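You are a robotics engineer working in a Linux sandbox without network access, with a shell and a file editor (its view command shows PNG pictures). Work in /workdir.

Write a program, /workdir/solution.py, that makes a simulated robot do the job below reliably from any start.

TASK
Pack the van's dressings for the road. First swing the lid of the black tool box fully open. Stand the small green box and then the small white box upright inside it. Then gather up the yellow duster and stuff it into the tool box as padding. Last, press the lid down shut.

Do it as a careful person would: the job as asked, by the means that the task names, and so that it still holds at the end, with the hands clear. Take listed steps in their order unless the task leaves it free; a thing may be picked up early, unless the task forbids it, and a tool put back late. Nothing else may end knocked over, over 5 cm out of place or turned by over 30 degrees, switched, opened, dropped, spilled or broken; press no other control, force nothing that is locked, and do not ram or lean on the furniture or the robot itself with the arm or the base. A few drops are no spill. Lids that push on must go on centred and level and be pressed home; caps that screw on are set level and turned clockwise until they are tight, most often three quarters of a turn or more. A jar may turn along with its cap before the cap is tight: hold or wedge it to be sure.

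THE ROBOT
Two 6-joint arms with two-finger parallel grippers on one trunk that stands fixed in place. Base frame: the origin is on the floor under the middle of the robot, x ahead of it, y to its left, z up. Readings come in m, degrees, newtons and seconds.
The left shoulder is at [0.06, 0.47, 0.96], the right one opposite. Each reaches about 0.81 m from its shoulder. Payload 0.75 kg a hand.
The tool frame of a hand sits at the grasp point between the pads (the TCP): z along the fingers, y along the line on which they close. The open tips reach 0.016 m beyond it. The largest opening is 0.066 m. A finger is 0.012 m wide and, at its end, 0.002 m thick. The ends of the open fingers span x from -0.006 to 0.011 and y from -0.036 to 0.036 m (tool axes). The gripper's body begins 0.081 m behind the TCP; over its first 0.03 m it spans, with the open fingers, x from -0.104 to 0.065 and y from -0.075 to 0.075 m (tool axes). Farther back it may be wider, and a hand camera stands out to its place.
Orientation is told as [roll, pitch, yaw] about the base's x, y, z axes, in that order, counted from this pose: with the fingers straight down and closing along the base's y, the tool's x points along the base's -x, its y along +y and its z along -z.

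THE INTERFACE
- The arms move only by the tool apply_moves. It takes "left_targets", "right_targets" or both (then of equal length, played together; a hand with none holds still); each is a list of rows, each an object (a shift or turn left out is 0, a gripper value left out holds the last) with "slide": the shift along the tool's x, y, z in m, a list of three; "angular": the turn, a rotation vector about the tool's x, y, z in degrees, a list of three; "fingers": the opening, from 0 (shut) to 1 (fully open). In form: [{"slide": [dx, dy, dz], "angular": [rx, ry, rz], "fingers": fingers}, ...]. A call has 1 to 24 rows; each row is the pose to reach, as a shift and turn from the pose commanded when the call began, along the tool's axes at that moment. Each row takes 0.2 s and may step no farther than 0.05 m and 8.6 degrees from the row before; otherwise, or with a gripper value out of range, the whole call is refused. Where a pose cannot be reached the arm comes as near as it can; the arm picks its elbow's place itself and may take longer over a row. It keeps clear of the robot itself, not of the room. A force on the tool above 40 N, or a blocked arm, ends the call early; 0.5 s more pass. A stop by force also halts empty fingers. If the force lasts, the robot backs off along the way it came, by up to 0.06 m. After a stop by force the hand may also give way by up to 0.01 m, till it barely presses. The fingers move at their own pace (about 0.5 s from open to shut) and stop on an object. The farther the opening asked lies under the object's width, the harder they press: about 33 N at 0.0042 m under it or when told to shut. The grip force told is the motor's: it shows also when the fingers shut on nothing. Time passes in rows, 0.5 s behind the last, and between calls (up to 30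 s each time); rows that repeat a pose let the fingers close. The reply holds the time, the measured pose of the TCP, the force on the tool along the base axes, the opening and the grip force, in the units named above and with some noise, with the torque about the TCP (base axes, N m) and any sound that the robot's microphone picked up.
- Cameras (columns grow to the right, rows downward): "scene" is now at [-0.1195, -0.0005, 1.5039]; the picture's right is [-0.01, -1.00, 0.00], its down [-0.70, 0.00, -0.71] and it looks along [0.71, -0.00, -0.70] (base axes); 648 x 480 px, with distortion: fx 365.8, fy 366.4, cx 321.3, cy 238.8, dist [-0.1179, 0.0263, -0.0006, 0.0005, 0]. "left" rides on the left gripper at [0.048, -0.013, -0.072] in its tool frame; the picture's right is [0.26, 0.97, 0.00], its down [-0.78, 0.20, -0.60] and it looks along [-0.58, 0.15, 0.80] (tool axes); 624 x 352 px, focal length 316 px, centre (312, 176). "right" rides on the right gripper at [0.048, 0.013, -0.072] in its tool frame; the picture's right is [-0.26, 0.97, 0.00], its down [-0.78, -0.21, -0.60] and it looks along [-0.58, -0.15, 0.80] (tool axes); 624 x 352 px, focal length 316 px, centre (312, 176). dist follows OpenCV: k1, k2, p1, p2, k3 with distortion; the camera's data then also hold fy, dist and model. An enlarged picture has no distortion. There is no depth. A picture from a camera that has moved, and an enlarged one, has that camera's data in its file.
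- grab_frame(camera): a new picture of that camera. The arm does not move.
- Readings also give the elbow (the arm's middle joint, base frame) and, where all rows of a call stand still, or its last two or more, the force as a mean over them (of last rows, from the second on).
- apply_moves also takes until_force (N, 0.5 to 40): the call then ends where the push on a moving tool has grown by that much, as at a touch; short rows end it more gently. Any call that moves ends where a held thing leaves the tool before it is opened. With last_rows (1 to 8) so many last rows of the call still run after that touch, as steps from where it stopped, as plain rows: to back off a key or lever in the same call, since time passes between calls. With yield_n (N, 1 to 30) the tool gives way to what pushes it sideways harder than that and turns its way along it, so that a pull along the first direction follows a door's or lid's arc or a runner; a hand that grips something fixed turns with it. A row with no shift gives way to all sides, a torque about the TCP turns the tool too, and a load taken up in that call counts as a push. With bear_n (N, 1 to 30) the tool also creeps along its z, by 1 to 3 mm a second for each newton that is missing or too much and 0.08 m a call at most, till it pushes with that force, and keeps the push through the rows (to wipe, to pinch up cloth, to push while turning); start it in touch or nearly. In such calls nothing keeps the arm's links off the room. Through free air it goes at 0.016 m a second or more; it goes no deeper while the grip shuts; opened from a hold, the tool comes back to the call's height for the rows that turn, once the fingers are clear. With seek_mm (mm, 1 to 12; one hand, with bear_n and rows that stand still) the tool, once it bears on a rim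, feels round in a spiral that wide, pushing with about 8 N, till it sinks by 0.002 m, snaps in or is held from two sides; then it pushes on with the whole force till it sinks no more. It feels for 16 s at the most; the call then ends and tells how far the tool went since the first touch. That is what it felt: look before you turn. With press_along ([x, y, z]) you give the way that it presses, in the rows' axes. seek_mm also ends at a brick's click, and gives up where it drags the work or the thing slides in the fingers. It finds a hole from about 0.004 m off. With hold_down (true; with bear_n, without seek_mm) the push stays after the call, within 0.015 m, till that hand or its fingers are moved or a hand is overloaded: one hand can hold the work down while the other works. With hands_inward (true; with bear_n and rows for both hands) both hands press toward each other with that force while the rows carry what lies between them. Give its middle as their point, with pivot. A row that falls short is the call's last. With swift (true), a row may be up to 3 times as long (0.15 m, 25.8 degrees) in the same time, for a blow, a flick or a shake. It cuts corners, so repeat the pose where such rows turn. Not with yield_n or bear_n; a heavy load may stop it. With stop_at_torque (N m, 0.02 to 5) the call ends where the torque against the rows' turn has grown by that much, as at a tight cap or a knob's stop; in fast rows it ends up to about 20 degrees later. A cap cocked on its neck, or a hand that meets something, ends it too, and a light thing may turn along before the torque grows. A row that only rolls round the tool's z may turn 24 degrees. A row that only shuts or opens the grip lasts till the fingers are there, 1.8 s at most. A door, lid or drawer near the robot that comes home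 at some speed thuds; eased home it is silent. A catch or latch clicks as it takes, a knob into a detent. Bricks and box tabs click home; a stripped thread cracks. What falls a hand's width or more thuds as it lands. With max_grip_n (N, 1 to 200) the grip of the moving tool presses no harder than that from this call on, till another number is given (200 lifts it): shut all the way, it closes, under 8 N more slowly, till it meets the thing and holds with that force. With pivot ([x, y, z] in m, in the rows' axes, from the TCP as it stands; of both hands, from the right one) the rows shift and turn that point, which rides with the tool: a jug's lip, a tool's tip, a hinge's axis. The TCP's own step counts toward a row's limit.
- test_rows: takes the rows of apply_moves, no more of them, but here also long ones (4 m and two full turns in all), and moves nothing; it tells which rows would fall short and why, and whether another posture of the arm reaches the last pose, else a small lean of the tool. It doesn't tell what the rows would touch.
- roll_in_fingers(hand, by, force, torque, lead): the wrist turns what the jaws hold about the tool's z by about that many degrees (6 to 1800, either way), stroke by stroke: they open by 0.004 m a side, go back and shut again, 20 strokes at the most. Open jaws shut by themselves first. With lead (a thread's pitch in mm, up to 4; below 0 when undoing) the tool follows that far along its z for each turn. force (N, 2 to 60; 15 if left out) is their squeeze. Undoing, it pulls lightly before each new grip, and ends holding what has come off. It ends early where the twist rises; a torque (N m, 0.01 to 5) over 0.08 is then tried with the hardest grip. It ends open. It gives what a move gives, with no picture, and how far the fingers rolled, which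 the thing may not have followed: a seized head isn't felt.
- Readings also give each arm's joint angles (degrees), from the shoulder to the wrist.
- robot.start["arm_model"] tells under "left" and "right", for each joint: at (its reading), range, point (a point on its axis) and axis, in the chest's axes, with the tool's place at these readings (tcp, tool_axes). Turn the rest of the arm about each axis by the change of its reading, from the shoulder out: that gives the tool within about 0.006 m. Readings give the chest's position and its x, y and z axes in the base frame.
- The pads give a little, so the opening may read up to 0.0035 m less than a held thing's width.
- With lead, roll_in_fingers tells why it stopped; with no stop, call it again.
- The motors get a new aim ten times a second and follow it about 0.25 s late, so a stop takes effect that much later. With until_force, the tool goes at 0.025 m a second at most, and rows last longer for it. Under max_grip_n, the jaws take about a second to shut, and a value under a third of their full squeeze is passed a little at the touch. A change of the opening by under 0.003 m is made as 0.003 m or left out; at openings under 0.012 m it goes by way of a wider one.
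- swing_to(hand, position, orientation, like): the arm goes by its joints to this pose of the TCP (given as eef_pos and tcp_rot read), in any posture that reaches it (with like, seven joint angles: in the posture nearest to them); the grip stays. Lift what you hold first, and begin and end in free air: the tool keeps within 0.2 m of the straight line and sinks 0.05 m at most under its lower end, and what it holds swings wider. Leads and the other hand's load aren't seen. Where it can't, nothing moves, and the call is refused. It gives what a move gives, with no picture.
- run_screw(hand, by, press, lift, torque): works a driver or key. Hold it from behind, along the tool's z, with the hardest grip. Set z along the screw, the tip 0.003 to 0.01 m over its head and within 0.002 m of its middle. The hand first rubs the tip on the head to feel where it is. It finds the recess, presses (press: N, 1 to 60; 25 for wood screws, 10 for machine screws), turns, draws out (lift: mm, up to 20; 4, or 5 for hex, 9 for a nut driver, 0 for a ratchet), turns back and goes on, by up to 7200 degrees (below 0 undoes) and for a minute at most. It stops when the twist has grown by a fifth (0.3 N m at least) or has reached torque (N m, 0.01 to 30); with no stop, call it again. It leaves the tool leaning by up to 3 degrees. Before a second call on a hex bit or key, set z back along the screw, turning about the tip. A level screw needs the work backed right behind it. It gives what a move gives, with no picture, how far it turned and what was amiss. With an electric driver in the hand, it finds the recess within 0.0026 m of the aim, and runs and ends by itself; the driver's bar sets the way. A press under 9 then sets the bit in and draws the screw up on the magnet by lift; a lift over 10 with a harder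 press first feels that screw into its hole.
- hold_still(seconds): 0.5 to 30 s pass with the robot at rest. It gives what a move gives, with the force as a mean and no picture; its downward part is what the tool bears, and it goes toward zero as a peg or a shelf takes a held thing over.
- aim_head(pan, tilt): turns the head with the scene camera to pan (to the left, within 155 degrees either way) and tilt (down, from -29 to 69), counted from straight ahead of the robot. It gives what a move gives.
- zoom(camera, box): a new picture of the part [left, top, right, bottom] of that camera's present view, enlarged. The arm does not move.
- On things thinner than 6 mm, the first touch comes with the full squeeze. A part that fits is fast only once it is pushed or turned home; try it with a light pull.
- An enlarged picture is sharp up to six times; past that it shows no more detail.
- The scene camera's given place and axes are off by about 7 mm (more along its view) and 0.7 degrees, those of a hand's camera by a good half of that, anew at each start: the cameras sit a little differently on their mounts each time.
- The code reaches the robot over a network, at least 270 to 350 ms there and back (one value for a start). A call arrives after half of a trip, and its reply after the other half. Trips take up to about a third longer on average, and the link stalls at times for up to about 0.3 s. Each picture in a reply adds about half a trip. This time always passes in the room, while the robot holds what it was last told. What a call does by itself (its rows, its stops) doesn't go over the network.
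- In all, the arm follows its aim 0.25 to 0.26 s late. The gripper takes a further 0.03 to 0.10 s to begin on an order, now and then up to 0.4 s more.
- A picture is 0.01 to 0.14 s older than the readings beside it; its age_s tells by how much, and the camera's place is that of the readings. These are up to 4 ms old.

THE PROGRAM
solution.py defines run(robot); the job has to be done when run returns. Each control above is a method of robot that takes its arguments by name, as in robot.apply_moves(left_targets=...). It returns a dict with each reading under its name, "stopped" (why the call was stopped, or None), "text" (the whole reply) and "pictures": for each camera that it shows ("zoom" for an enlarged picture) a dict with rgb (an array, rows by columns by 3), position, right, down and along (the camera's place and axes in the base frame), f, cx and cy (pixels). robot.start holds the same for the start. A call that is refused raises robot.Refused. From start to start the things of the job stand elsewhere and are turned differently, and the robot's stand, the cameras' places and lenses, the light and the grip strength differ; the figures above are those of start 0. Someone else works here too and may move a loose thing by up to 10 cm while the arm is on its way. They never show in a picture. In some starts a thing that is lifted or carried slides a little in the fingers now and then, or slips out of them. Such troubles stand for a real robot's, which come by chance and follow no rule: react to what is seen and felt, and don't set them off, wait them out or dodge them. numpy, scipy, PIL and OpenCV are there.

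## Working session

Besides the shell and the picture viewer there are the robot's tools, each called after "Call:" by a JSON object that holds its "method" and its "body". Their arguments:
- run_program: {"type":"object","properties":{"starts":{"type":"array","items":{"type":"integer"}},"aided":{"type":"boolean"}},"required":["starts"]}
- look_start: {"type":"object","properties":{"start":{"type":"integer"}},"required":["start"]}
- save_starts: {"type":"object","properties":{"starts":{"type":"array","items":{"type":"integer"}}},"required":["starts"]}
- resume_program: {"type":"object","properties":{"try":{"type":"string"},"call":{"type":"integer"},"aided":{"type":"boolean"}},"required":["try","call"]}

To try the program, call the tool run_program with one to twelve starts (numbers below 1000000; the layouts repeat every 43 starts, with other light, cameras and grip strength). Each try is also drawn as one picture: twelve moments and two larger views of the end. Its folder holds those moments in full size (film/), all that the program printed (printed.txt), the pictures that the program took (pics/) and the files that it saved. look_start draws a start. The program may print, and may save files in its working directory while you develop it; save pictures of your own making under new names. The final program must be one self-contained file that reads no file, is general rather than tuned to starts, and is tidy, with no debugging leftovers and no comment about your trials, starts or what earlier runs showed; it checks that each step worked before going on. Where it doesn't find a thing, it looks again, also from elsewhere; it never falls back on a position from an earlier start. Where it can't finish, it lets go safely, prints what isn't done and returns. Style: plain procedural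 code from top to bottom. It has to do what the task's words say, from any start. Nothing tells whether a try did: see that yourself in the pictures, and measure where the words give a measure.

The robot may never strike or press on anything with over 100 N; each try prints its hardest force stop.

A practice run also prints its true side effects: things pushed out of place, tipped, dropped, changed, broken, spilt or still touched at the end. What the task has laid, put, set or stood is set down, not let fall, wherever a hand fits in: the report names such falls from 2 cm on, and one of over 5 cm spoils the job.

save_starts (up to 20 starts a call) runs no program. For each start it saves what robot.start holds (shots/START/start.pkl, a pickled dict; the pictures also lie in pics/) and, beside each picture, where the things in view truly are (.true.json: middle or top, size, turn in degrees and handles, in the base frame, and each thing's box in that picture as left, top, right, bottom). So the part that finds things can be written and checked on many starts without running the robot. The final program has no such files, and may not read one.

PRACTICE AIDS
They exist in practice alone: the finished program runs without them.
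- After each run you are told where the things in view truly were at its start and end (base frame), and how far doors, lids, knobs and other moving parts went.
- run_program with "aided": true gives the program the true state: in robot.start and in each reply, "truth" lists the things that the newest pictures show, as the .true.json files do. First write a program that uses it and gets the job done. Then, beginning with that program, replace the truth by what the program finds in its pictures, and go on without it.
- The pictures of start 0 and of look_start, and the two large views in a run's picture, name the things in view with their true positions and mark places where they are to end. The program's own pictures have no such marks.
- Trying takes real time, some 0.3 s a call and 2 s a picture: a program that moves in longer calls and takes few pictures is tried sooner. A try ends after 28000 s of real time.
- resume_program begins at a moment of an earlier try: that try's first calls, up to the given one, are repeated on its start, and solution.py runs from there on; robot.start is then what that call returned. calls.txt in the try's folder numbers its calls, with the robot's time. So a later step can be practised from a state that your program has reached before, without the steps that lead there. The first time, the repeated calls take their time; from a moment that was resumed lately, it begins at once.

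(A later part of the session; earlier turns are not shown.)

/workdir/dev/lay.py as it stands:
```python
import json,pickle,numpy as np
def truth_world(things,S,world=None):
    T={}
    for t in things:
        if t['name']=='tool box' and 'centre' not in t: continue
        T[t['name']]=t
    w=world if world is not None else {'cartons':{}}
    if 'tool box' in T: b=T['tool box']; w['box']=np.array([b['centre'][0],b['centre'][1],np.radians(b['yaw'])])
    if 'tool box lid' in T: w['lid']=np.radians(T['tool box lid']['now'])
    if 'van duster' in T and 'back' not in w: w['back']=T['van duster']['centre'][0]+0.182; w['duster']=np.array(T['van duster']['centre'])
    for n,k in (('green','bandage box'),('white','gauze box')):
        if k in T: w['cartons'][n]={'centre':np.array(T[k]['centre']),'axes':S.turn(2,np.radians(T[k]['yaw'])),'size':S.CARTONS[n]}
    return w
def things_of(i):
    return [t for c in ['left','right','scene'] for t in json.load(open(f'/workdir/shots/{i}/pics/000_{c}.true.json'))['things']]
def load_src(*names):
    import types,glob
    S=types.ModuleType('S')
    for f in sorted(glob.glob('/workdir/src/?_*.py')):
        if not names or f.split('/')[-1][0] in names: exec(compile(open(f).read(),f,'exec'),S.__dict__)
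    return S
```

Call:
{"method": "run_program", "body": {"starts": [30,42,16,23,0,26,6,31,8,33], "aided": true}}

```text
start 30: the program ran to its end; ended at 246 s after 94 calls; force stops 0; side effects: tool box was pushed out of place; picture: runs/013_start30/film.png
truly, at the start (base frame, m): tool box lid middle [0.49, 0.025, 1.12], turned to 68.0 degrees (shut 0.0, open 105.0); bandage box middle [0.247, -0.248, 0.912], turned -14.0 degrees; tool box top [0.385, 0.033, 0.884], turned -94.0 degrees; gauze box middle [0.317, -0.344, 0.92], turned -27.0 degrees; van duster middle [0.373, 0.4, 0.881], its own corners [[0.184, 0.496, 0.882], [0.196, 0.294, 0.881], [0.554, 0.31, 0.881], [0.543, 0.512, 0.881]], 100% lying open; tool box middle [0.385, 0.033, 0.941], turned -94.0 degrees; loading list board middle [0.541, 0.45, 1.242], turned -90.0 degrees; gate key middle [0.541, -0.355, 1.25], turned -90.0 degrees; torch middle [0.32, 0.6, 0.902], turned -70.0 degrees; kiosk key middle [0.541, -0.28, 1.25], turned -90.0 degrees; daily check board middle [0.541, 0.65, 1.242], turned -90.0 degrees; cleaning list board middle [0.541, 0.25, 1.242], turned -90.0 degrees; ramp key middle [0.541, -0.205, 1.25], turned -90.0 degrees
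truly, at the end (base frame, m): tool box lid middle [0.323, 0.036, 1.047], turned to -0.0 degrees (shut 0.0, open 105.0); bandage box middle [0.247, -0.248, 0.912], turned -14.0 degrees; gauze box middle [0.317, -0.344, 0.92], turned -27.0 degrees; van duster middle [0.373, 0.4, 0.881], its own corners [[0.184, 0.496, 0.882], [0.196, 0.294, 0.881], [0.554, 0.31, 0.881], [0.543, 0.512, 0.881]], 100% lying open; tool box middle [0.324, 0.036, 0.942], turned -100.0 degrees; gate key middle [0.541, -0.355, 1.25], turned -90.0 degrees; kiosk key middle [0.541, -0.28, 1.25], turned -90.0 degrees; ramp key middle [0.541, -0.205, 1.25], turned -90.0 degrees; cleaning list board middle [0.562, 0.25, 1.242], turned -89.0 degrees
truly, parts that move: tool box lid turns from 0 (shut) to 105 (open) degrees: 68 at the start, -0 to 105 on the way, -0 at the end

start 42: the program ran to its end; ended at 128 s after 49 calls; force stops 0; side effects: none; picture: runs/013_start42/film.png
truly, at the start (base frame, m): tool box lid middle [0.514, 0.07, 1.12], turned to 68.0 degrees (shut 0.0, open 105.0); bandage box middle [0.283, -0.256, 0.912], turned -102.0 degrees; tool box top [0.409, 0.07, 0.884], turned -90.0 degrees; gauze box middle [0.387, -0.307, 0.92], turned -63.0 degrees; van duster middle [0.423, 0.45, 0.881], its own corners [[0.234, 0.546, 0.882], [0.246, 0.344, 0.881], [0.604, 0.36, 0.881], [0.593, 0.562, 0.881]], 100% lying open; tool box middle [0.409, 0.07, 0.941], turned -90.0 degrees; loading list board middle [0.591, 0.5, 1.242], turned -90.0 degrees; torch middle [0.37, 0.65, 0.902], turned -70.0 degrees; gate key middle [0.591, -0.305, 1.25], turned -90.0 degrees; cleaning list board middle [0.591, 0.3, 1.242], turned -90.0 degrees; daily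 check board middle [0.591, 0.7, 1.242], turned -90.0 degrees; kiosk key middle [0.591, -0.23, 1.25], turned -90.0 degrees; ramp key middle [0.591, -0.155, 1.25], turned -90.0 degrees
truly, at the end (base frame, m): tool box lid middle [0.405, 0.069, 1.047], turned to -0.0 degrees (shut 0.0, open 105.0); bandage box middle [0.283, -0.256, 0.912], turned -102.0 degrees; gauze box middle [0.387, -0.307, 0.92], turned -63.0 degrees; van duster middle [0.423, 0.45, 0.881], its own corners [[0.234, 0.546, 0.882], [0.246, 0.344, 0.881], [0.604, 0.36, 0.881], [0.593, 0.562, 0.881]], 100% lying open; tool box middle [0.406, 0.069, 0.942], turned -91.0 degrees; gate key middle [0.591, -0.305, 1.25], turned -90.0 degrees; cleaning list board middle [0.614, 0.3, 1.242], turned -90.0 degrees; kiosk key middle [0.591, -0.23, 1.25], turned -90.0 degrees; ramp key middle [0.591, -0.155, 1.25], turned -90.0 degrees
truly, parts that move: tool box lid turns from 0 (shut) to 105 (open) degrees: 68 at the start, -0 to 103.8 on the way, -0 at the end

start 16: the program ran to its end; ended at 197 s after 74 calls; force stops 1, the hardest at 40 N; side effects: none; picture: runs/013_start16/film.png
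truly, at the start (base frame, m): tool box lid middle [0.549, 0.073, 1.12], turned to 68.0 degrees (shut 0.0, open 105.0); bandage box middle [0.345, -0.216, 0.912], turned -15.0 degrees; gauze box middle [0.492, -0.383, 0.92], turned 100.0 degrees; van duster middle [0.473, 0.4, 0.881], its own corners [[0.284, 0.496, 0.882], [0.296, 0.294, 0.881], [0.654, 0.31, 0.881], [0.643, 0.512, 0.881]], 100% lying open; tool box middle [0.444, 0.072, 0.941], turned -89.0 degrees; torch middle [0.42, 0.6, 0.902], turned -70.0 degrees; loading list board middle [0.641, 0.45, 1.242], turned -90.0 degrees; gate key middle [0.641, -0.355, 1.25], turned -90.0 degrees; kiosk key middle [0.641, -0.28, 1.25], turned -90.0 degrees; daily check board middle [0.641, 0.65, 1.242], turned -90.0 degrees; cleaning list board middle [0.641, 0.25, 1.242], turned -90.0 degrees; ramp key middle [0.641, -0.205, 1.25], turned -90.0 degrees
truly, at the end (base frame, m): tool box lid middle [0.413, 0.073, 1.047], turned to -0.0 degrees (shut 0.0, open 105.0); bandage box middle [0.345, -0.216, 0.912], turned -15.0 degrees; gauze box middle [0.492, -0.383, 0.92], turned 100.0 degrees; van duster middle [0.473, 0.4, 0.881], its own corners [[0.284, 0.496, 0.882], [0.296, 0.294, 0.881], [0.654, 0.31, 0.881], [0.643, 0.512, 0.881]], 100% lying open; tool box middle [0.414, 0.072, 0.942], turned -101.0 degrees; gate key middle [0.641, -0.355, 1.25], turned -90.0 degrees; cleaning list board middle [0.657, 0.25, 1.242], turned -87.0 degrees; kiosk key middle [0.641, -0.28, 1.25], turned -90.0 degrees; ramp key middle [0.641, -0.205, 1.25], turned -90.0 degrees
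truly, parts that move: tool box lid turns from 0 (shut) to 105 (open) degrees: 68 at the start, -0 to 105 on the way, -0 at the end

start 23: the program ran to its end; ended at 126 s after 51 calls; force stops 0; side effects: none; picture: runs/013_start23/film.png
truly, at the start (base frame, m): tool box lid middle [0.583, 0.121, 1.12], turned to 68.0 degrees (shut 0.0, open 105.0); bandage box middle [0.478, -0.139, 0.912], turned 14.0 degrees; tool box top [0.478, 0.12, 0.884], turned -90.0 degrees; gauze box middle [0.503, -0.294, 0.92], turned -45.0 degrees; van duster middle [0.523, 0.45, 0.881], its own corners [[0.334, 0.546, 0.882], [0.346, 0.344, 0.881], [0.704, 0.36, 0.881], [0.693, 0.562, 0.881]], 100% lying open; tool box middle [0.478, 0.12, 0.941], turned -90.0 degrees; torch middle [0.47, 0.65, 0.902], turned -70.0 degrees; loading list board middle [0.691, 0.5, 1.242], turned -90.0 degrees; gate key middle [0.691, -0.305, 1.25], turned -90.0 degrees; cleaning list board middle [0.691, 0.3, 1.242], turned -90.0 degrees
truly, at the end (base frame, m): tool box lid middle [0.476, 0.136, 1.047], turned to -0.0 degrees (shut 0.0, open 105.0); bandage box middle [0.478, -0.139, 0.912], turned 14.0 degrees; tool box top [0.477, 0.136, 0.884], turned -89.0 degrees; gauze box middle [0.503, -0.294, 0.92], turned -45.0 degrees; van duster middle [0.523, 0.45, 0.881], its own corners [[0.334, 0.546, 0.882], [0.346, 0.344, 0.881], [0.704, 0.36, 0.881], [0.693, 0.562, 0.881]], 100% lying open; tool box middle [0.477, 0.136, 0.942], turned -89.0 degrees; cleaning list board middle [0.701, 0.3, 1.242], turned -89.0 degrees; gate key middle [0.691, -0.305, 1.25], turned -90.0 degrees; loading list board middle [0.691, 0.5, 1.242], turned -90.0 degrees
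truly, parts that move: tool box lid turns from 0 (shut) to 105 (open) degrees: 68 at the start, -0 to 105 on the way, -0 at the end

start 0: the program ran to its end; ended at 80 s after 37 calls; force stops 0; side effects: none; picture: runs/013_start0/film.png
truly, at the start (base frame, m): tool box lid middle [0.363, 0.076, 1.12], turned to 68.0 degrees (shut 0.0, open 105.0); bandage box middle [0.404, -0.296, 0.912], turned -122.0 degrees; gauze box middle [0.35, -0.454, 0.92], turned 109.0 degrees; van duster middle [0.473, 0.35, 0.881], its own corners [[0.284, 0.446, 0.882], [0.296, 0.244, 0.881], [0.654, 0.26, 0.881], [0.643, 0.462, 0.881]], 100% lying open; tool box middle [0.443, 0.008, 0.941], turned 50.0 degrees; torch middle [0.42, 0.55, 0.902], turned -70.0 degrees; gate key middle [0.641, -0.405, 1.25], turned -90.0 degrees; loading list board middle [0.641, 0.4, 1.242], turned -90.0 degrees; kiosk key middle [0.641, -0.33, 1.25], turned -90.0 degrees; daily check board middle [0.641, 0.6, 1.242], turned -90.0 degrees; ramp key middle [0.641, -0.255, 1.25], turned -90.0 degrees; cleaning list board middle [0.641, 0.2, 1.242], turned -90.0 degrees
truly, at the end (base frame, m): tool box lid middle [0.445, 0.007, 1.047], turned to -0.0 degrees (shut 0.0, open 105.0); bandage box middle [0.404, -0.296, 0.912], turned -122.0 degrees; gauze box middle [0.35, -0.454, 0.92], turned 109.0 degrees; van duster middle [0.473, 0.35, 0.881], its own corners [[0.284, 0.446, 0.882], [0.296, 0.244, 0.881], [0.654, 0.26, 0.881], [0.643, 0.462, 0.881]], 100% lying open; tool box middle [0.444, 0.008, 0.942], turned 50.0 degrees; ramp key middle [0.641, -0.255, 1.25], turned -90.0 degrees; torch middle [0.42, 0.55, 0.902], turned -70.0 degrees; kiosk key middle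 [0.641, -0.33, 1.25], turned -90.0 degrees; loading list board middle [0.641, 0.4, 1.242], turned -90.0 degrees; gate key middle [0.641, -0.405, 1.25], turned -90.0 degrees; daily check board middle [0.641, 0.6, 1.242], turned -90.0 degrees; cleaning list board middle [0.641, 0.2, 1.242], turned -90.0 degrees
truly, parts that move: tool box lid turns from 0 (shut) to 105 (open) degrees: 68 at the start, -0 to 105 on the way, -0 at the end

start 26: the program ran to its end; ended at 83 s after 36 calls; force stops 0; side effects: none; picture: runs/013_start26/film.png
truly, at the start (base frame, m): tool box lid middle [0.437, 0.126, 1.12], turned to 68.0 degrees (shut 0.0, open 105.0); bandage box middle [0.424, -0.432, 0.912], turned 17.0 degrees; tool box top [0.438, 0.021, 0.884], turned 0.0 degrees; gauze box middle [0.421, -0.323, 0.92], turned 175.0 degrees; van duster middle [0.473, 0.3, 0.881], its own corners [[0.284, 0.396, 0.882], [0.296, 0.194, 0.881], [0.654, 0.21, 0.881], [0.643, 0.412, 0.881]], 100% lying open; tool box middle [0.438, 0.021, 0.941], turned 0.0 degrees; torch middle [0.42, 0.5, 0.902], turned -70.0 degrees; gate key middle [0.641, -0.455, 1.25], turned -90.0 degrees; kiosk key middle [0.641, -0.38, 1.25], turned -90.0 degrees; daily check board middle [0.641, 0.55, 1.242], turned -90.0 degrees; loading list board middle [0.641, 0.35, 1.242], turned -90.0 degrees; ramp key middle [0.641, -0.305, 1.25], turned -90.0 degrees
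truly, at the end (base frame, m): tool box lid middle [0.438, 0.019, 1.047], turned to -0.0 degrees (shut 0.0, open 105.0); bandage box middle [0.488, -0.368, 0.912], turned 19.0 degrees; gauze box middle [0.421, -0.323, 0.92], turned 175.0 degrees; van duster middle [0.473, 0.3, 0.881], its own corners [[0.284, 0.396, 0.882], [0.296, 0.194, 0.881], [0.654, 0.21, 0.881], [0.643, 0.412, 0.881]], 100% lying open; tool box middle [0.438, 0.02, 0.942], turned 0.0 degrees; torch middle [0.42, 0.5, 0.902], turned -70.0 degrees; daily check board middle [0.641, 0.55, 1.242], turned -90.0 degrees; loading list board middle [0.641, 0.35, 1.242], turned -90.0 degrees; cleaning list board middle [0.641, 0.15, 1.242], turned -90.0 degrees
truly, parts that move: tool box lid turns from 0 (shut) to 105 (open) degrees: 68 at the start, -0 to 105 on the way, -0 at the end

start 6: the program ran to its end; ended at 88 s after 38 calls; force stops 0; side effects: none; picture: runs/013_start6/film.png
truly, at the start (base frame, m): tool box lid middle [0.397, -0.065, 1.12], turned to 68.0 degrees (shut 0.0, open 105.0); bandage box middle [0.348, -0.142, 0.912], turned 53.0 degrees; tool box top [0.391, 0.04, 0.884], turned -177.0 degrees; gauze box middle [0.405, -0.308, 0.92], turned 141.0 degrees; van duster middle [0.423, 0.45, 0.881], its own corners [[0.234, 0.546, 0.882], [0.246, 0.344, 0.881], [0.604, 0.36, 0.881], [0.593, 0.562, 0.881]], 100% lying open; tool box middle [0.391, 0.04, 0.941], turned -177.0 degrees; loading list board middle [0.591, 0.5, 1.242], turned -90.0 degrees; torch middle [0.37, 0.65, 0.902], turned -70.0 degrees; gate key middle [0.591, -0.305, 1.25], turned -90.0 degrees; cleaning list board middle [0.591, 0.3, 1.242], turned -90.0 degrees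; daily check board middle [0.591, 0.7, 1.242], turned -90.0 degrees; kiosk key middle [0.591, -0.23, 1.25], turned -90.0 degrees; ramp key middle [0.591, -0.155, 1.25], turned -90.0 degrees
truly, at the end (base frame, m): tool box lid middle [0.391, 0.041, 1.047], turned to -0.0 degrees (shut 0.0, open 105.0); bandage box middle [0.348, -0.142, 0.912], turned 53.0 degrees; gauze box middle [0.405, -0.308, 0.92], turned 141.0 degrees; van duster middle [0.423, 0.45, 0.881], its own corners [[0.234, 0.546, 0.882], [0.246, 0.344, 0.881], [0.604, 0.36, 0.881], [0.593, 0.562, 0.881]], 100% lying open; tool box middle [0.391, 0.04, 0.942], turned -177.0 degrees; gate key middle [0.591, -0.305, 1.25], turned -90.0 degrees; cleaning list board middle [0.591, 0.3, 1.242], turned -90.0 degrees; ramp key middle [0.591, -0.155, 1.25], turned -91.0 degrees; kiosk key middle [0.591, -0.23, 1.25], turned -90.0 degrees
truly, parts that move: tool box lid turns from 0 (shut) to 105 (open) degrees: 68 at the start, -0 to 105 on the way, -0 at the end

start 31: the program ran to its end; ended at 68 s after 33 calls; force stops 0; side effects: none; picture: runs/013_start31/film.png
truly, at the start (base frame, m): tool box lid middle [0.313, -0.092, 1.12], turned to 68.0 degrees (shut 0.0, open 105.0); bandage box middle [0.382, -0.386, 0.912], turned -172.0 degrees; gauze box middle [0.379, -0.454, 0.92], turned -15.0 degrees; van duster middle [0.423, 0.35, 0.881], its own corners [[0.234, 0.446, 0.882], [0.246, 0.244, 0.881], [0.604, 0.26, 0.881], [0.593, 0.462, 0.881]], 100% lying open; tool box middle [0.397, -0.028, 0.941], turned 127.0 degrees; torch middle [0.37, 0.55, 0.902], turned -70.0 degrees; gate key middle [0.591, -0.405, 1.25], turned -90.0 degrees; loading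 list board middle [0.591, 0.4, 1.242], turned -90.0 degrees; kiosk key middle [0.591, -0.33, 1.25], turned -90.0 degrees; daily check board middle [0.591, 0.6, 1.242], turned -90.0 degrees; ramp key middle [0.591, -0.255, 1.25], turned -90.0 degrees; cleaning list board middle [0.591, 0.2, 1.242], turned -90.0 degrees
truly, at the end (base frame, m): tool box lid middle [0.398, -0.027, 1.047], turned to -0.0 degrees (shut 0.0, open 105.0); bandage box middle [0.382, -0.386, 0.912], turned -172.0 degrees; gauze box middle [0.379, -0.454, 0.92], turned -15.0 degrees; van duster middle [0.423, 0.35, 0.881], its own corners [[0.234, 0.446, 0.882], [0.246, 0.244, 0.881], [0.604, 0.26, 0.881], [0.593, 0.462, 0.881]], 100% lying open; tool box middle [0.397, -0.028, 0.942], turned 127.0 degrees; cleaning list board middle [0.591, 0.2, 1.242], turned -90.0 degrees; gate key middle [0.591, -0.405, 1.25], turned -90.0 degrees; kiosk key middle [0.591, -0.33, 1.25], turned -90.0 degrees; ramp key middle [0.591, -0.255, 1.25], turned -90.0 degrees; loading list board middle [0.591, 0.4, 1.242], turned -90.0 degrees
truly, parts that move: tool box lid turns from 0 (shut) to 105 (open) degrees: 68 at the start, -0 to 105 on the way, -0 at the end

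start 8: the program ran to its end; ended at 104 s after 40 calls; force stops 0; side effects: none; picture: runs/013_start8/film.png
truly, at the start (base frame, m): tool box lid middle [0.418, 0.092, 1.12], turned to 68.0 degrees (shut 0.0, open 105.0); bandage box middle [0.494, -0.302, 0.912], turned 175.0 degrees; gauze box middle [0.402, -0.267, 0.92], turned -50.0 degrees; van duster middle [0.523, 0.4, 0.881], its own corners [[0.334, 0.496, 0.882], [0.346, 0.294, 0.881], [0.704, 0.31, 0.881], [0.693, 0.512, 0.881]], 100% lying open; tool box middle [0.521, 0.071, 0.941], turned 78.0 degrees; torch middle [0.47, 0.6, 0.902], turned -70.0 degrees; loading list board middle [0.691, 0.45, 1.242], turned -90.0 degrees; gate key middle [0.691, -0.355, 1.25], turned -90.0 degrees; kiosk key middle [0.691, -0.28, 1.25], turned -90.0 degrees; daily check board middle [0.691, 0.65, 1.242], turned -90.0 degrees
truly, at the end (base frame, m): tool box lid middle [0.522, 0.071, 1.047], turned to -0.0 degrees (shut 0.0, open 105.0); bandage box middle [0.494, -0.302, 0.912], turned 175.0 degrees; gauze box middle [0.402, -0.267, 0.92], turned -50.0 degrees; van duster middle [0.523, 0.4, 0.881], its own corners [[0.334, 0.496, 0.882], [0.346, 0.294, 0.881], [0.704, 0.31, 0.881], [0.693, 0.512, 0.881]], 100% lying open; tool box middle [0.521, 0.071, 0.942], turned 78.0 degrees; cleaning list board middle [0.691, 0.25, 1.242], turned -90.0 degrees; loading list board middle [0.691, 0.45, 1.242], turned -90.0 degrees; gate key middle [0.691, -0.355, 1.25], turned -90.0 degrees; kiosk key middle [0.691, -0.28, 1.25], turned -90.0 degrees; ramp key middle [0.691, -0.205, 1.25], turned -90.0 degrees; torch middle [0.47, 0.6, 0.902], turned -70.0 degrees
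truly, parts that move: tool box lid turns from 0 (shut) to 105 (open) degrees: 68 at the start, -0 to 105 on the way, -0 at the end

start 33: the program ran to its end; ended at 88 s after 35 calls; force stops 0; side effects: none; picture: runs/013_start33/film.png
truly, at the start (base frame, m): tool box lid middle [0.513, 0.181, 1.12], turned to 68.0 degrees (shut 0.0, open 105.0); bandage box middle [0.5, -0.172, 0.912], turned 11.0 degrees; tool box top [0.496, 0.077, 0.884], turned -9.0 degrees; gauze box middle [0.422, -0.256, 0.92], turned -46.0 degrees; van duster middle [0.523, 0.45, 0.881], its own corners [[0.334, 0.546, 0.882], [0.346, 0.344, 0.881], [0.704, 0.36, 0.881], [0.693, 0.562, 0.881]], 100% lying open; tool box middle [0.496, 0.077, 0.941], turned -9.0 degrees; torch middle [0.47, 0.65, 0.902], turned -70.0 degrees; loading list board middle [0.691, 0.5, 1.242], turned -90.0 degrees; gate key middle [0.691, -0.305, 1.25], turned -90.0 degrees; cleaning list board middle [0.691, 0.3, 1.242], turned -90.0 degrees
truly, at the end (base frame, m): tool box lid middle [0.495, 0.076, 1.047], turned to -0.0 degrees (shut 0.0, open 105.0); bandage box middle [0.5, -0.172, 0.912], turned 11.0 degrees; gauze box middle [0.422, -0.256, 0.92], turned -46.0 degrees; van duster middle [0.523, 0.45, 0.881], its own corners [[0.334, 0.546, 0.882], [0.346, 0.344, 0.881], [0.704, 0.36, 0.881], [0.693, 0.562, 0.881]], 100% lying open; tool box middle [0.495, 0.077, 0.942], turned -9.0 degrees; ramp key middle [0.691, -0.155, 1.25], turned -90.0 degrees; gate key middle [0.691, -0.305, 1.25], turned -90.0 degrees
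truly, parts that move: tool box lid turns from 0 (shut) to 105 (open) degrees: 68 at the start, -0 to 105 on the way, -0 at the end
```

```bash
cd /workdir; python dev/showlog.py runs/013_start30 8 | grep -E "#|box|lid|stop|heard" | cut -c1-150; echo; python dev/showlog.py runs/013_start16 20 | grep -E "#|box|lid|stop|heard" | cut -c1-150
```

```text
   # plan_lid_push right room 0.032 pick None cpu 0.4
13 ap r 24.5 [483 -91 1186] e [0 0 0] F [-12 -18 -4] g0.0/24 lid91.0 box[384 33 942]-94/0
   # plan_box_drag left room 0.021 pick None cpu 0.1
22 ap l 49.9 [292 35 992] e [35 1 -2] F [16 -21 6] g0.0/25 lid95.6 box[375 34 942]-93/0
23 ap l 52.1 [263 35 996] e [7 2 2] F [13 -18 8] g0.0/25 lid104.9 box[348 36 942]-92/0
   # plan_lid_push right room -0.033 pick None cpu 0.4
   # plan_lid_pinch right room 0.02 pick None cpu 0.3
43 ap r 102.2 [493 -163 1146] e [0 2 -1] F [-7 -4 0] g5.1/3 box[347 35 942]-92/0
44 ap r 105.6 [396 -164 1152] e [0 -3 6] F [7 10 5] g4.6/6 lid75.9 box[338 36 942]-95/0
45 ap r 106.9 [393 -164 1151] e [-2 -2 5] F [1 -4 13] g4.9/8 lid74.6
46 ap r 108.2 [394 -164 1151] e [-1 -2 5] F [-4 -4 14] g4.9/8 lid75.1
47 ap r 109.5 [396 -163 1148] e [0 -2 3] F [-2 -3 15] g4.9/7 lid75.4
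48 ap r 111.6 [396 -164 1147] e [0 -2 2] F [-2 -4 -2] g35.6/0 lid105.0 box[338 35 941]-95/0 right hand out of reach, approached as far as the arm can:
   # plan_lid_push right room -0.028 pick None cpu 0.3
   # plan_lid_pinch right room 0.018 pick None cpu 0.3
59 ap r 145.4 [474 -172 1147] e [1 1 0] F [-6 -8 0] g5.1/7 box[338 34 942]-95/0
60 ap r 150.0 [367 -164 1151] e [-3 0 7] F [4 5 7] g4.9/7 lid71.2 box[330 36 942]-98/0
61 ap r 151.3 [368 -164 1150] e [-2 -1 7] F [-2 0 11] g4.9/7 lid71.5
62 ap r 152.6 [372 -165 1150] e [1 -1 7] F [-6 -10 7] g4.9/8 lid72.8
63 ap r 153.8 [370 -164 1145] e [0 0 2] F [-1 4 15] g5.1/8 lid72.0
64 ap r 156.1 [370 -165 1144] e [0 -1 1] F [0 -4 -2] g35.9/0 lid105.0 box[330 35 941]-97/0
   # plan_lid_push right room -0.018 pick None cpu 0.4
   # plan_lid_pinch right room 0.016 pick None cpu 0.3
73 ap r 187.3 [458 -176 1146] e [1 1 -1] F [-2 -1 1] g4.9/7 box[330 35 942]-97/0
74 ap r 191.1 [347 -165 1148] e [-4 0 7] F [2 9 8] g4.9/7 lid67.7 box[324 36 942]-100/0
75 ap r 192.4 [349 -165 1149] e [-1 0 7] F [-6 -11 3] g4.9/7 lid68.6
76 ap r 193.7 [350 -165 1148] e [-1 0 6] F [-5 -10 7] g5.1/8 lid68.7
77 ap r 194.9 [351 -165 1140] e [0 -1 -1] F [-3 2 14] g4.9/7 lid68.3
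   # plan_lid_push right room 0.033 pick None cpu 0.6
   # plan_lid_pinch left room 0.014 pick None cpu 0.3
86 ap r 223.4 [328 -152 1188] e [-1 -2 -2] F [13 7 10] g0.0/9 lid2.2
   # plan_lid_press left room 0.035 pick None cpu 0.1
91 ap l 237.9 [260 46 1080] e [0 -1 -1] F [11 -24 14] g0.0/26 lid1.7
92 ap l 242.4 [258 48 1075] e [-3 0 -6] F [8 -18 32] g0.0/25 lid-0.0 heard: click

   # plan_lid_push left room -0.033 pick None cpu 0.2
   # plan_lid_pinch right room 0.017 pick None cpu 0.2
26 ap r 62.7 [598 -118 1146] e [-2 3 -1] F [-12 -10 0] g5.0/7 box[444 71 942]-90/0
27 ap r 66.7 [500 -124 1154] e [-2 -2 9] F [12 13 6] g5.0/7 lid78.4 box[432 72 942]-94/0
28 ap r 68.5 [499 -124 1153] e [-3 -2 8] F [3 5 10] g5.3/6 lid78.3
29 ap r 69.8 [500 -124 1152] e [-1 -2 7] F [-8 -12 7] g5.5/8 lid78.8
30 ap r 71.2 [502 -124 1146] e [1 -2 0] F [2 2 12] g5.5/7 lid79.4
31 ap r 72.7 [503 -121 1129] e [2 1 -16] F [0 0 5] g36.2/0 lid105.0 box[432 72 941]-94/0
   # plan_lid_push right room -0.027 pick None cpu 0.3
   # plan_lid_pinch right room 0.018 pick None cpu 0.3
41 ap r 104.4 [569 -130 1144] e [-1 4 -3] F [-8 -7 0] g5.0/7 box[432 71 942]-94/0
42 ap r 108.2 [466 -128 1151] e [-2 -1 8] F [9 13 6] g5.3/6 lid75.6 box[420 73 942]-98/0
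43 ap r 109.6 [465 -127 1151] e [-3 -1 8] F [0 -1 10] g5.3/7 lid75.2
44 ap r 111.4 [467 -128 1146] e [-1 -2 3] F [-1 1 12] g5.5/7 lid75.7
45 ap r 112.7 [468 -128 1142] e [0 -2 -1] F [-2 -3 11] g5.5/7 lid76.1 box[421 73 942]-98/0
46 ap r 114.2 [470 -126 1130] e [2 0 -14] F [0 1 6] g36.2/0 lid105.0 box[420 73 941]-98/0
   # plan_lid_push right room -0.007 pick None cpu 0.3
   # plan_lid_pinch right room 0.02 pick None cpu 0.3
55 ap r 143.2 [543 -139 1148] e [0 2 1] F [-3 -1 1] g5.0/4 box[420 72 942]-99/0
56 ap r 146.7 [436 -128 1148] e [-2 -1 7] F [7 13 4] g5.5/5 lid69.4 box[414 72 942]-101/0
57 ap r 148.0 [435 -128 1148] e [-2 -1 7] F [-3 -1 9] g5.5/6 lid69.3
58 ap r 149.3 [436 -128 1143] e [0 -1 1] F [-1 4 12] g5.7/6 lid69.4
   # plan_lid_push right room 0.032 pick None cpu 0.5
   # plan_lid_pinch left room 0.017 pick None cpu 0.3
65 ap r 172.7 [418 -117 1186] e [0 -1 -5] F [17 8 8] g0.0/0 lid-0.0 heard: click
   # plan_lid_press left room 0.035 pick None cpu 0.1
71 ap l 191.8 [346 85 1074] e [-3 0 -1] F [6 -8 7] g0.0/0 stops so far: 1, the hardest at 40 N stopped in row 18 (left hand): the force on the tool pa
72 sw l 192.9 [346 85 1074] e [0 0 0] F [6 -6 4] g0.0/0 stops so far: 1, the hardest at 40 N
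73 sw l 194.0 [346 85 1074] e [0 0 0] F [5 -6 6] g0.0/0 stops so far: 1, the hardest at 40 N
74 ap l 196.6 [348 86 1104] e [-1 1 -1] F [-18 23 -17] g0.0/0 stops so far: 1, the hardest at 40 N
```

```bash
cd /workdir; for s in 42 23; do python dev/showlog.py runs/013_start$s 20 | grep -E "#|box|lid|stop|heard" | cut -c1-130; echo; done; python dev/showlog.py runs/013_start26 14 | cut -c1-130; for s in 0 6 31 8 33; do python dev/showlog.py runs/013_start$s 20 | grep -E "heard|stopped" | cut -c1-130; done
```

```text
   # plan_lid_push left room -0.047 pick None cpu 0.3
   # plan_lid_pinch right room 0.014 pick None cpu 0.3
28 ap r 69.7 [497 -125 1139] e [28 1 7] F [13 16 5] g5.1/6 lid81.6 box[406 69 942]-91/0
29 ap r 72.3 [466 -123 1133] e [-4 2 2] F [8 12 3] g5.1/6 lid68.1
30 ap r 73.7 [466 -123 1133] e [-3 2 2] F [-8 -11 0] g5.1/6 lid68.3
31 ap r 75.1 [467 -123 1134] e [-3 2 2] F [-10 -9 1] g5.1/6 lid68.6
32 ap r 76.3 [468 -123 1134] e [-1 2 2] F [-10 -7 2] g5.1/6 lid69.4
   # plan_lid_push left room 0.019 pick None cpu 0.5
   # plan_lid_pinch left room 0.018 pick None cpu 0.3
41 ap l 105.0 [446 190 1195] e [1 -1 -3] F [11 -10 6] g0.0/17 lid2.3
   # plan_lid_press left room 0.035 pick None cpu 0.1
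46 ap l 119.7 [341 119 1082] e [-2 -1 1] F [13 -18 12] g0.0/18 lid1.7
47 ap l 124.2 [339 120 1076] e [-4 0 -5] F [8 -13 29] g0.0/17 lid-0.0 heard: click

   # plan_lid_push left room -0.027 pick None cpu 0.3
   # plan_lid_pinch right room 0.02 pick None cpu 0.3
33 ap r 74.2 [642 -83 1147] e [8 -10 1] F [-16 -22 0] g4.8/7 box[479 124 942]-88/0
34 ap r 78.7 [543 -86 1146] e [7 -12 1] F [15 13 4] g5.3/7 lid69.1 box[479 124 942]-89/0
35 ap r 79.9 [534 -75 1144] e [-1 -1 -1] F [-6 -12 -1] g5.3/6 lid67.0 box[477 136 942]-89/0
   # plan_lid_push left room 0.026 pick None cpu 0.5
   # plan_lid_pinch right room 0.018 pick None cpu 0.3
43 ap l 105.6 [520 322 1186] e [1 0 -6] F [19 2 5] g0.0/16 lid2.4
   # plan_lid_press left room 0.035 pick None cpu 0.1
48 ap l 118.3 [415 184 1082] e [3 -1 0] F [17 -15 14] g0.0/16 lid2.1
49 ap l 122.8 [412 185 1076] e [0 0 -6] F [11 -9 30] g0.0/16 lid-0.0 heard: click

14 zoom scene
15 ap r 28.4 [296 -471 1154] e [-3 -1 -3] F [8 1 2] g65.8/0
16 ap r 33.9 [438 -423 990] e [-3 0 -3] F [-5 -2 2] g65.8/0 G[468 -388 913]19/0
17 ap r 35.1 [441 -422 992] e [-1 0 -1] F [-11 -3 -2] g65.8/0 G[488 -368 912]19/0
18 grab_frame right
19 ap r 41.4 [435 -325 1009] e [-1 0 -2] F [-18 -5 -6] g65.8/0
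20 grab_frame right
21 ap r 45.0 [301 -470 1154] e [1 0 -3] F [11 3 9] g65.8/0
22 zoom scene
   # plan_lid_push left room 0.035 pick None cpu 0.3
   # plan_lid_pinch right room 0.02 pick None cpu 0.1
23 ap l 47.5 [300 470 1157] e [0 0 0] F [4 1 2] g0.0/24
24 ap l 51.3 [265 272 1158] e [-3 1 -2] F [11 3 7] g0.0/24
25 ap l 52.5 [267 271 1157] e [-1 0 -3] F [-9 4 -6] g0.0/24
26 ap l 53.7 [268 272 1158] e [0 1 -1] F [-9 1 -7] g0.0/24
27 ap l 59.3 [267 114 1188] e [0 43 7] F [-8 10 -7] g0.0/24 lid66.4
28 ap l 61.3 [268 72 1179] e [0 1 -2] F [-8 11 -6] g0.0/24 lid2.3
29 ap l 65.3 [300 469 1157] e [0 -1 0] F [0 -1 -11] g0.0/24
30 zoom scene
   # plan_lid_press right room 0.035 pick None cpu 0.1
31 ap r 67.4 [301 -470 1154] e [1 0 -3] F [11 1 8] g0.0/23
32 ap r 72.1 [286 -46 1112] e [-2 -2 1] F [-11 -23 -15] g0.0/23
33 ap r 74.9 [286 -43 1082] e [-2 1 0] F [13 24 15] g0.0/23 lid1.8
34 ap r 79.3 [286 -46 1077] e [-2 -2 -5] F [8 16 29] g0.0/23 lid-0.0 heard: click
35 sw r 80.3 [286 -46 1077] e [0 0 1] F [7 14 12] g0.0/22
36 ap r 82.9 [288 -45 1111] e [0 -1 -2] F [-12 -23 -15] g0.0/23
35 ap r 76.0 [396 -151 1075] e [0 -3 -6] F [16 12 28] g0.0/26 lid-0.0 heard: click
36 ap l 84.9 [336 104 1074] e [-1 2 -8] F [9 -11 31] g0.0/23 lid-0.0 heard: click
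31 ap l 65.1 [359 130 1076] e [2 0 -6] F [14 -14 31] g0.0/17 lid-0.0 heard: click
38 ap l 100.1 [606 208 1075] e [0 0 -4] F [20 -8 28] g0.0/21 lid-0.0 heard: click
28 ap l 67.8 [386 146 1178] e [0 0 -4] F [1 1 6] g0.0/16 lid-0.0 box[495 77 942]-9/0 heard: click
```

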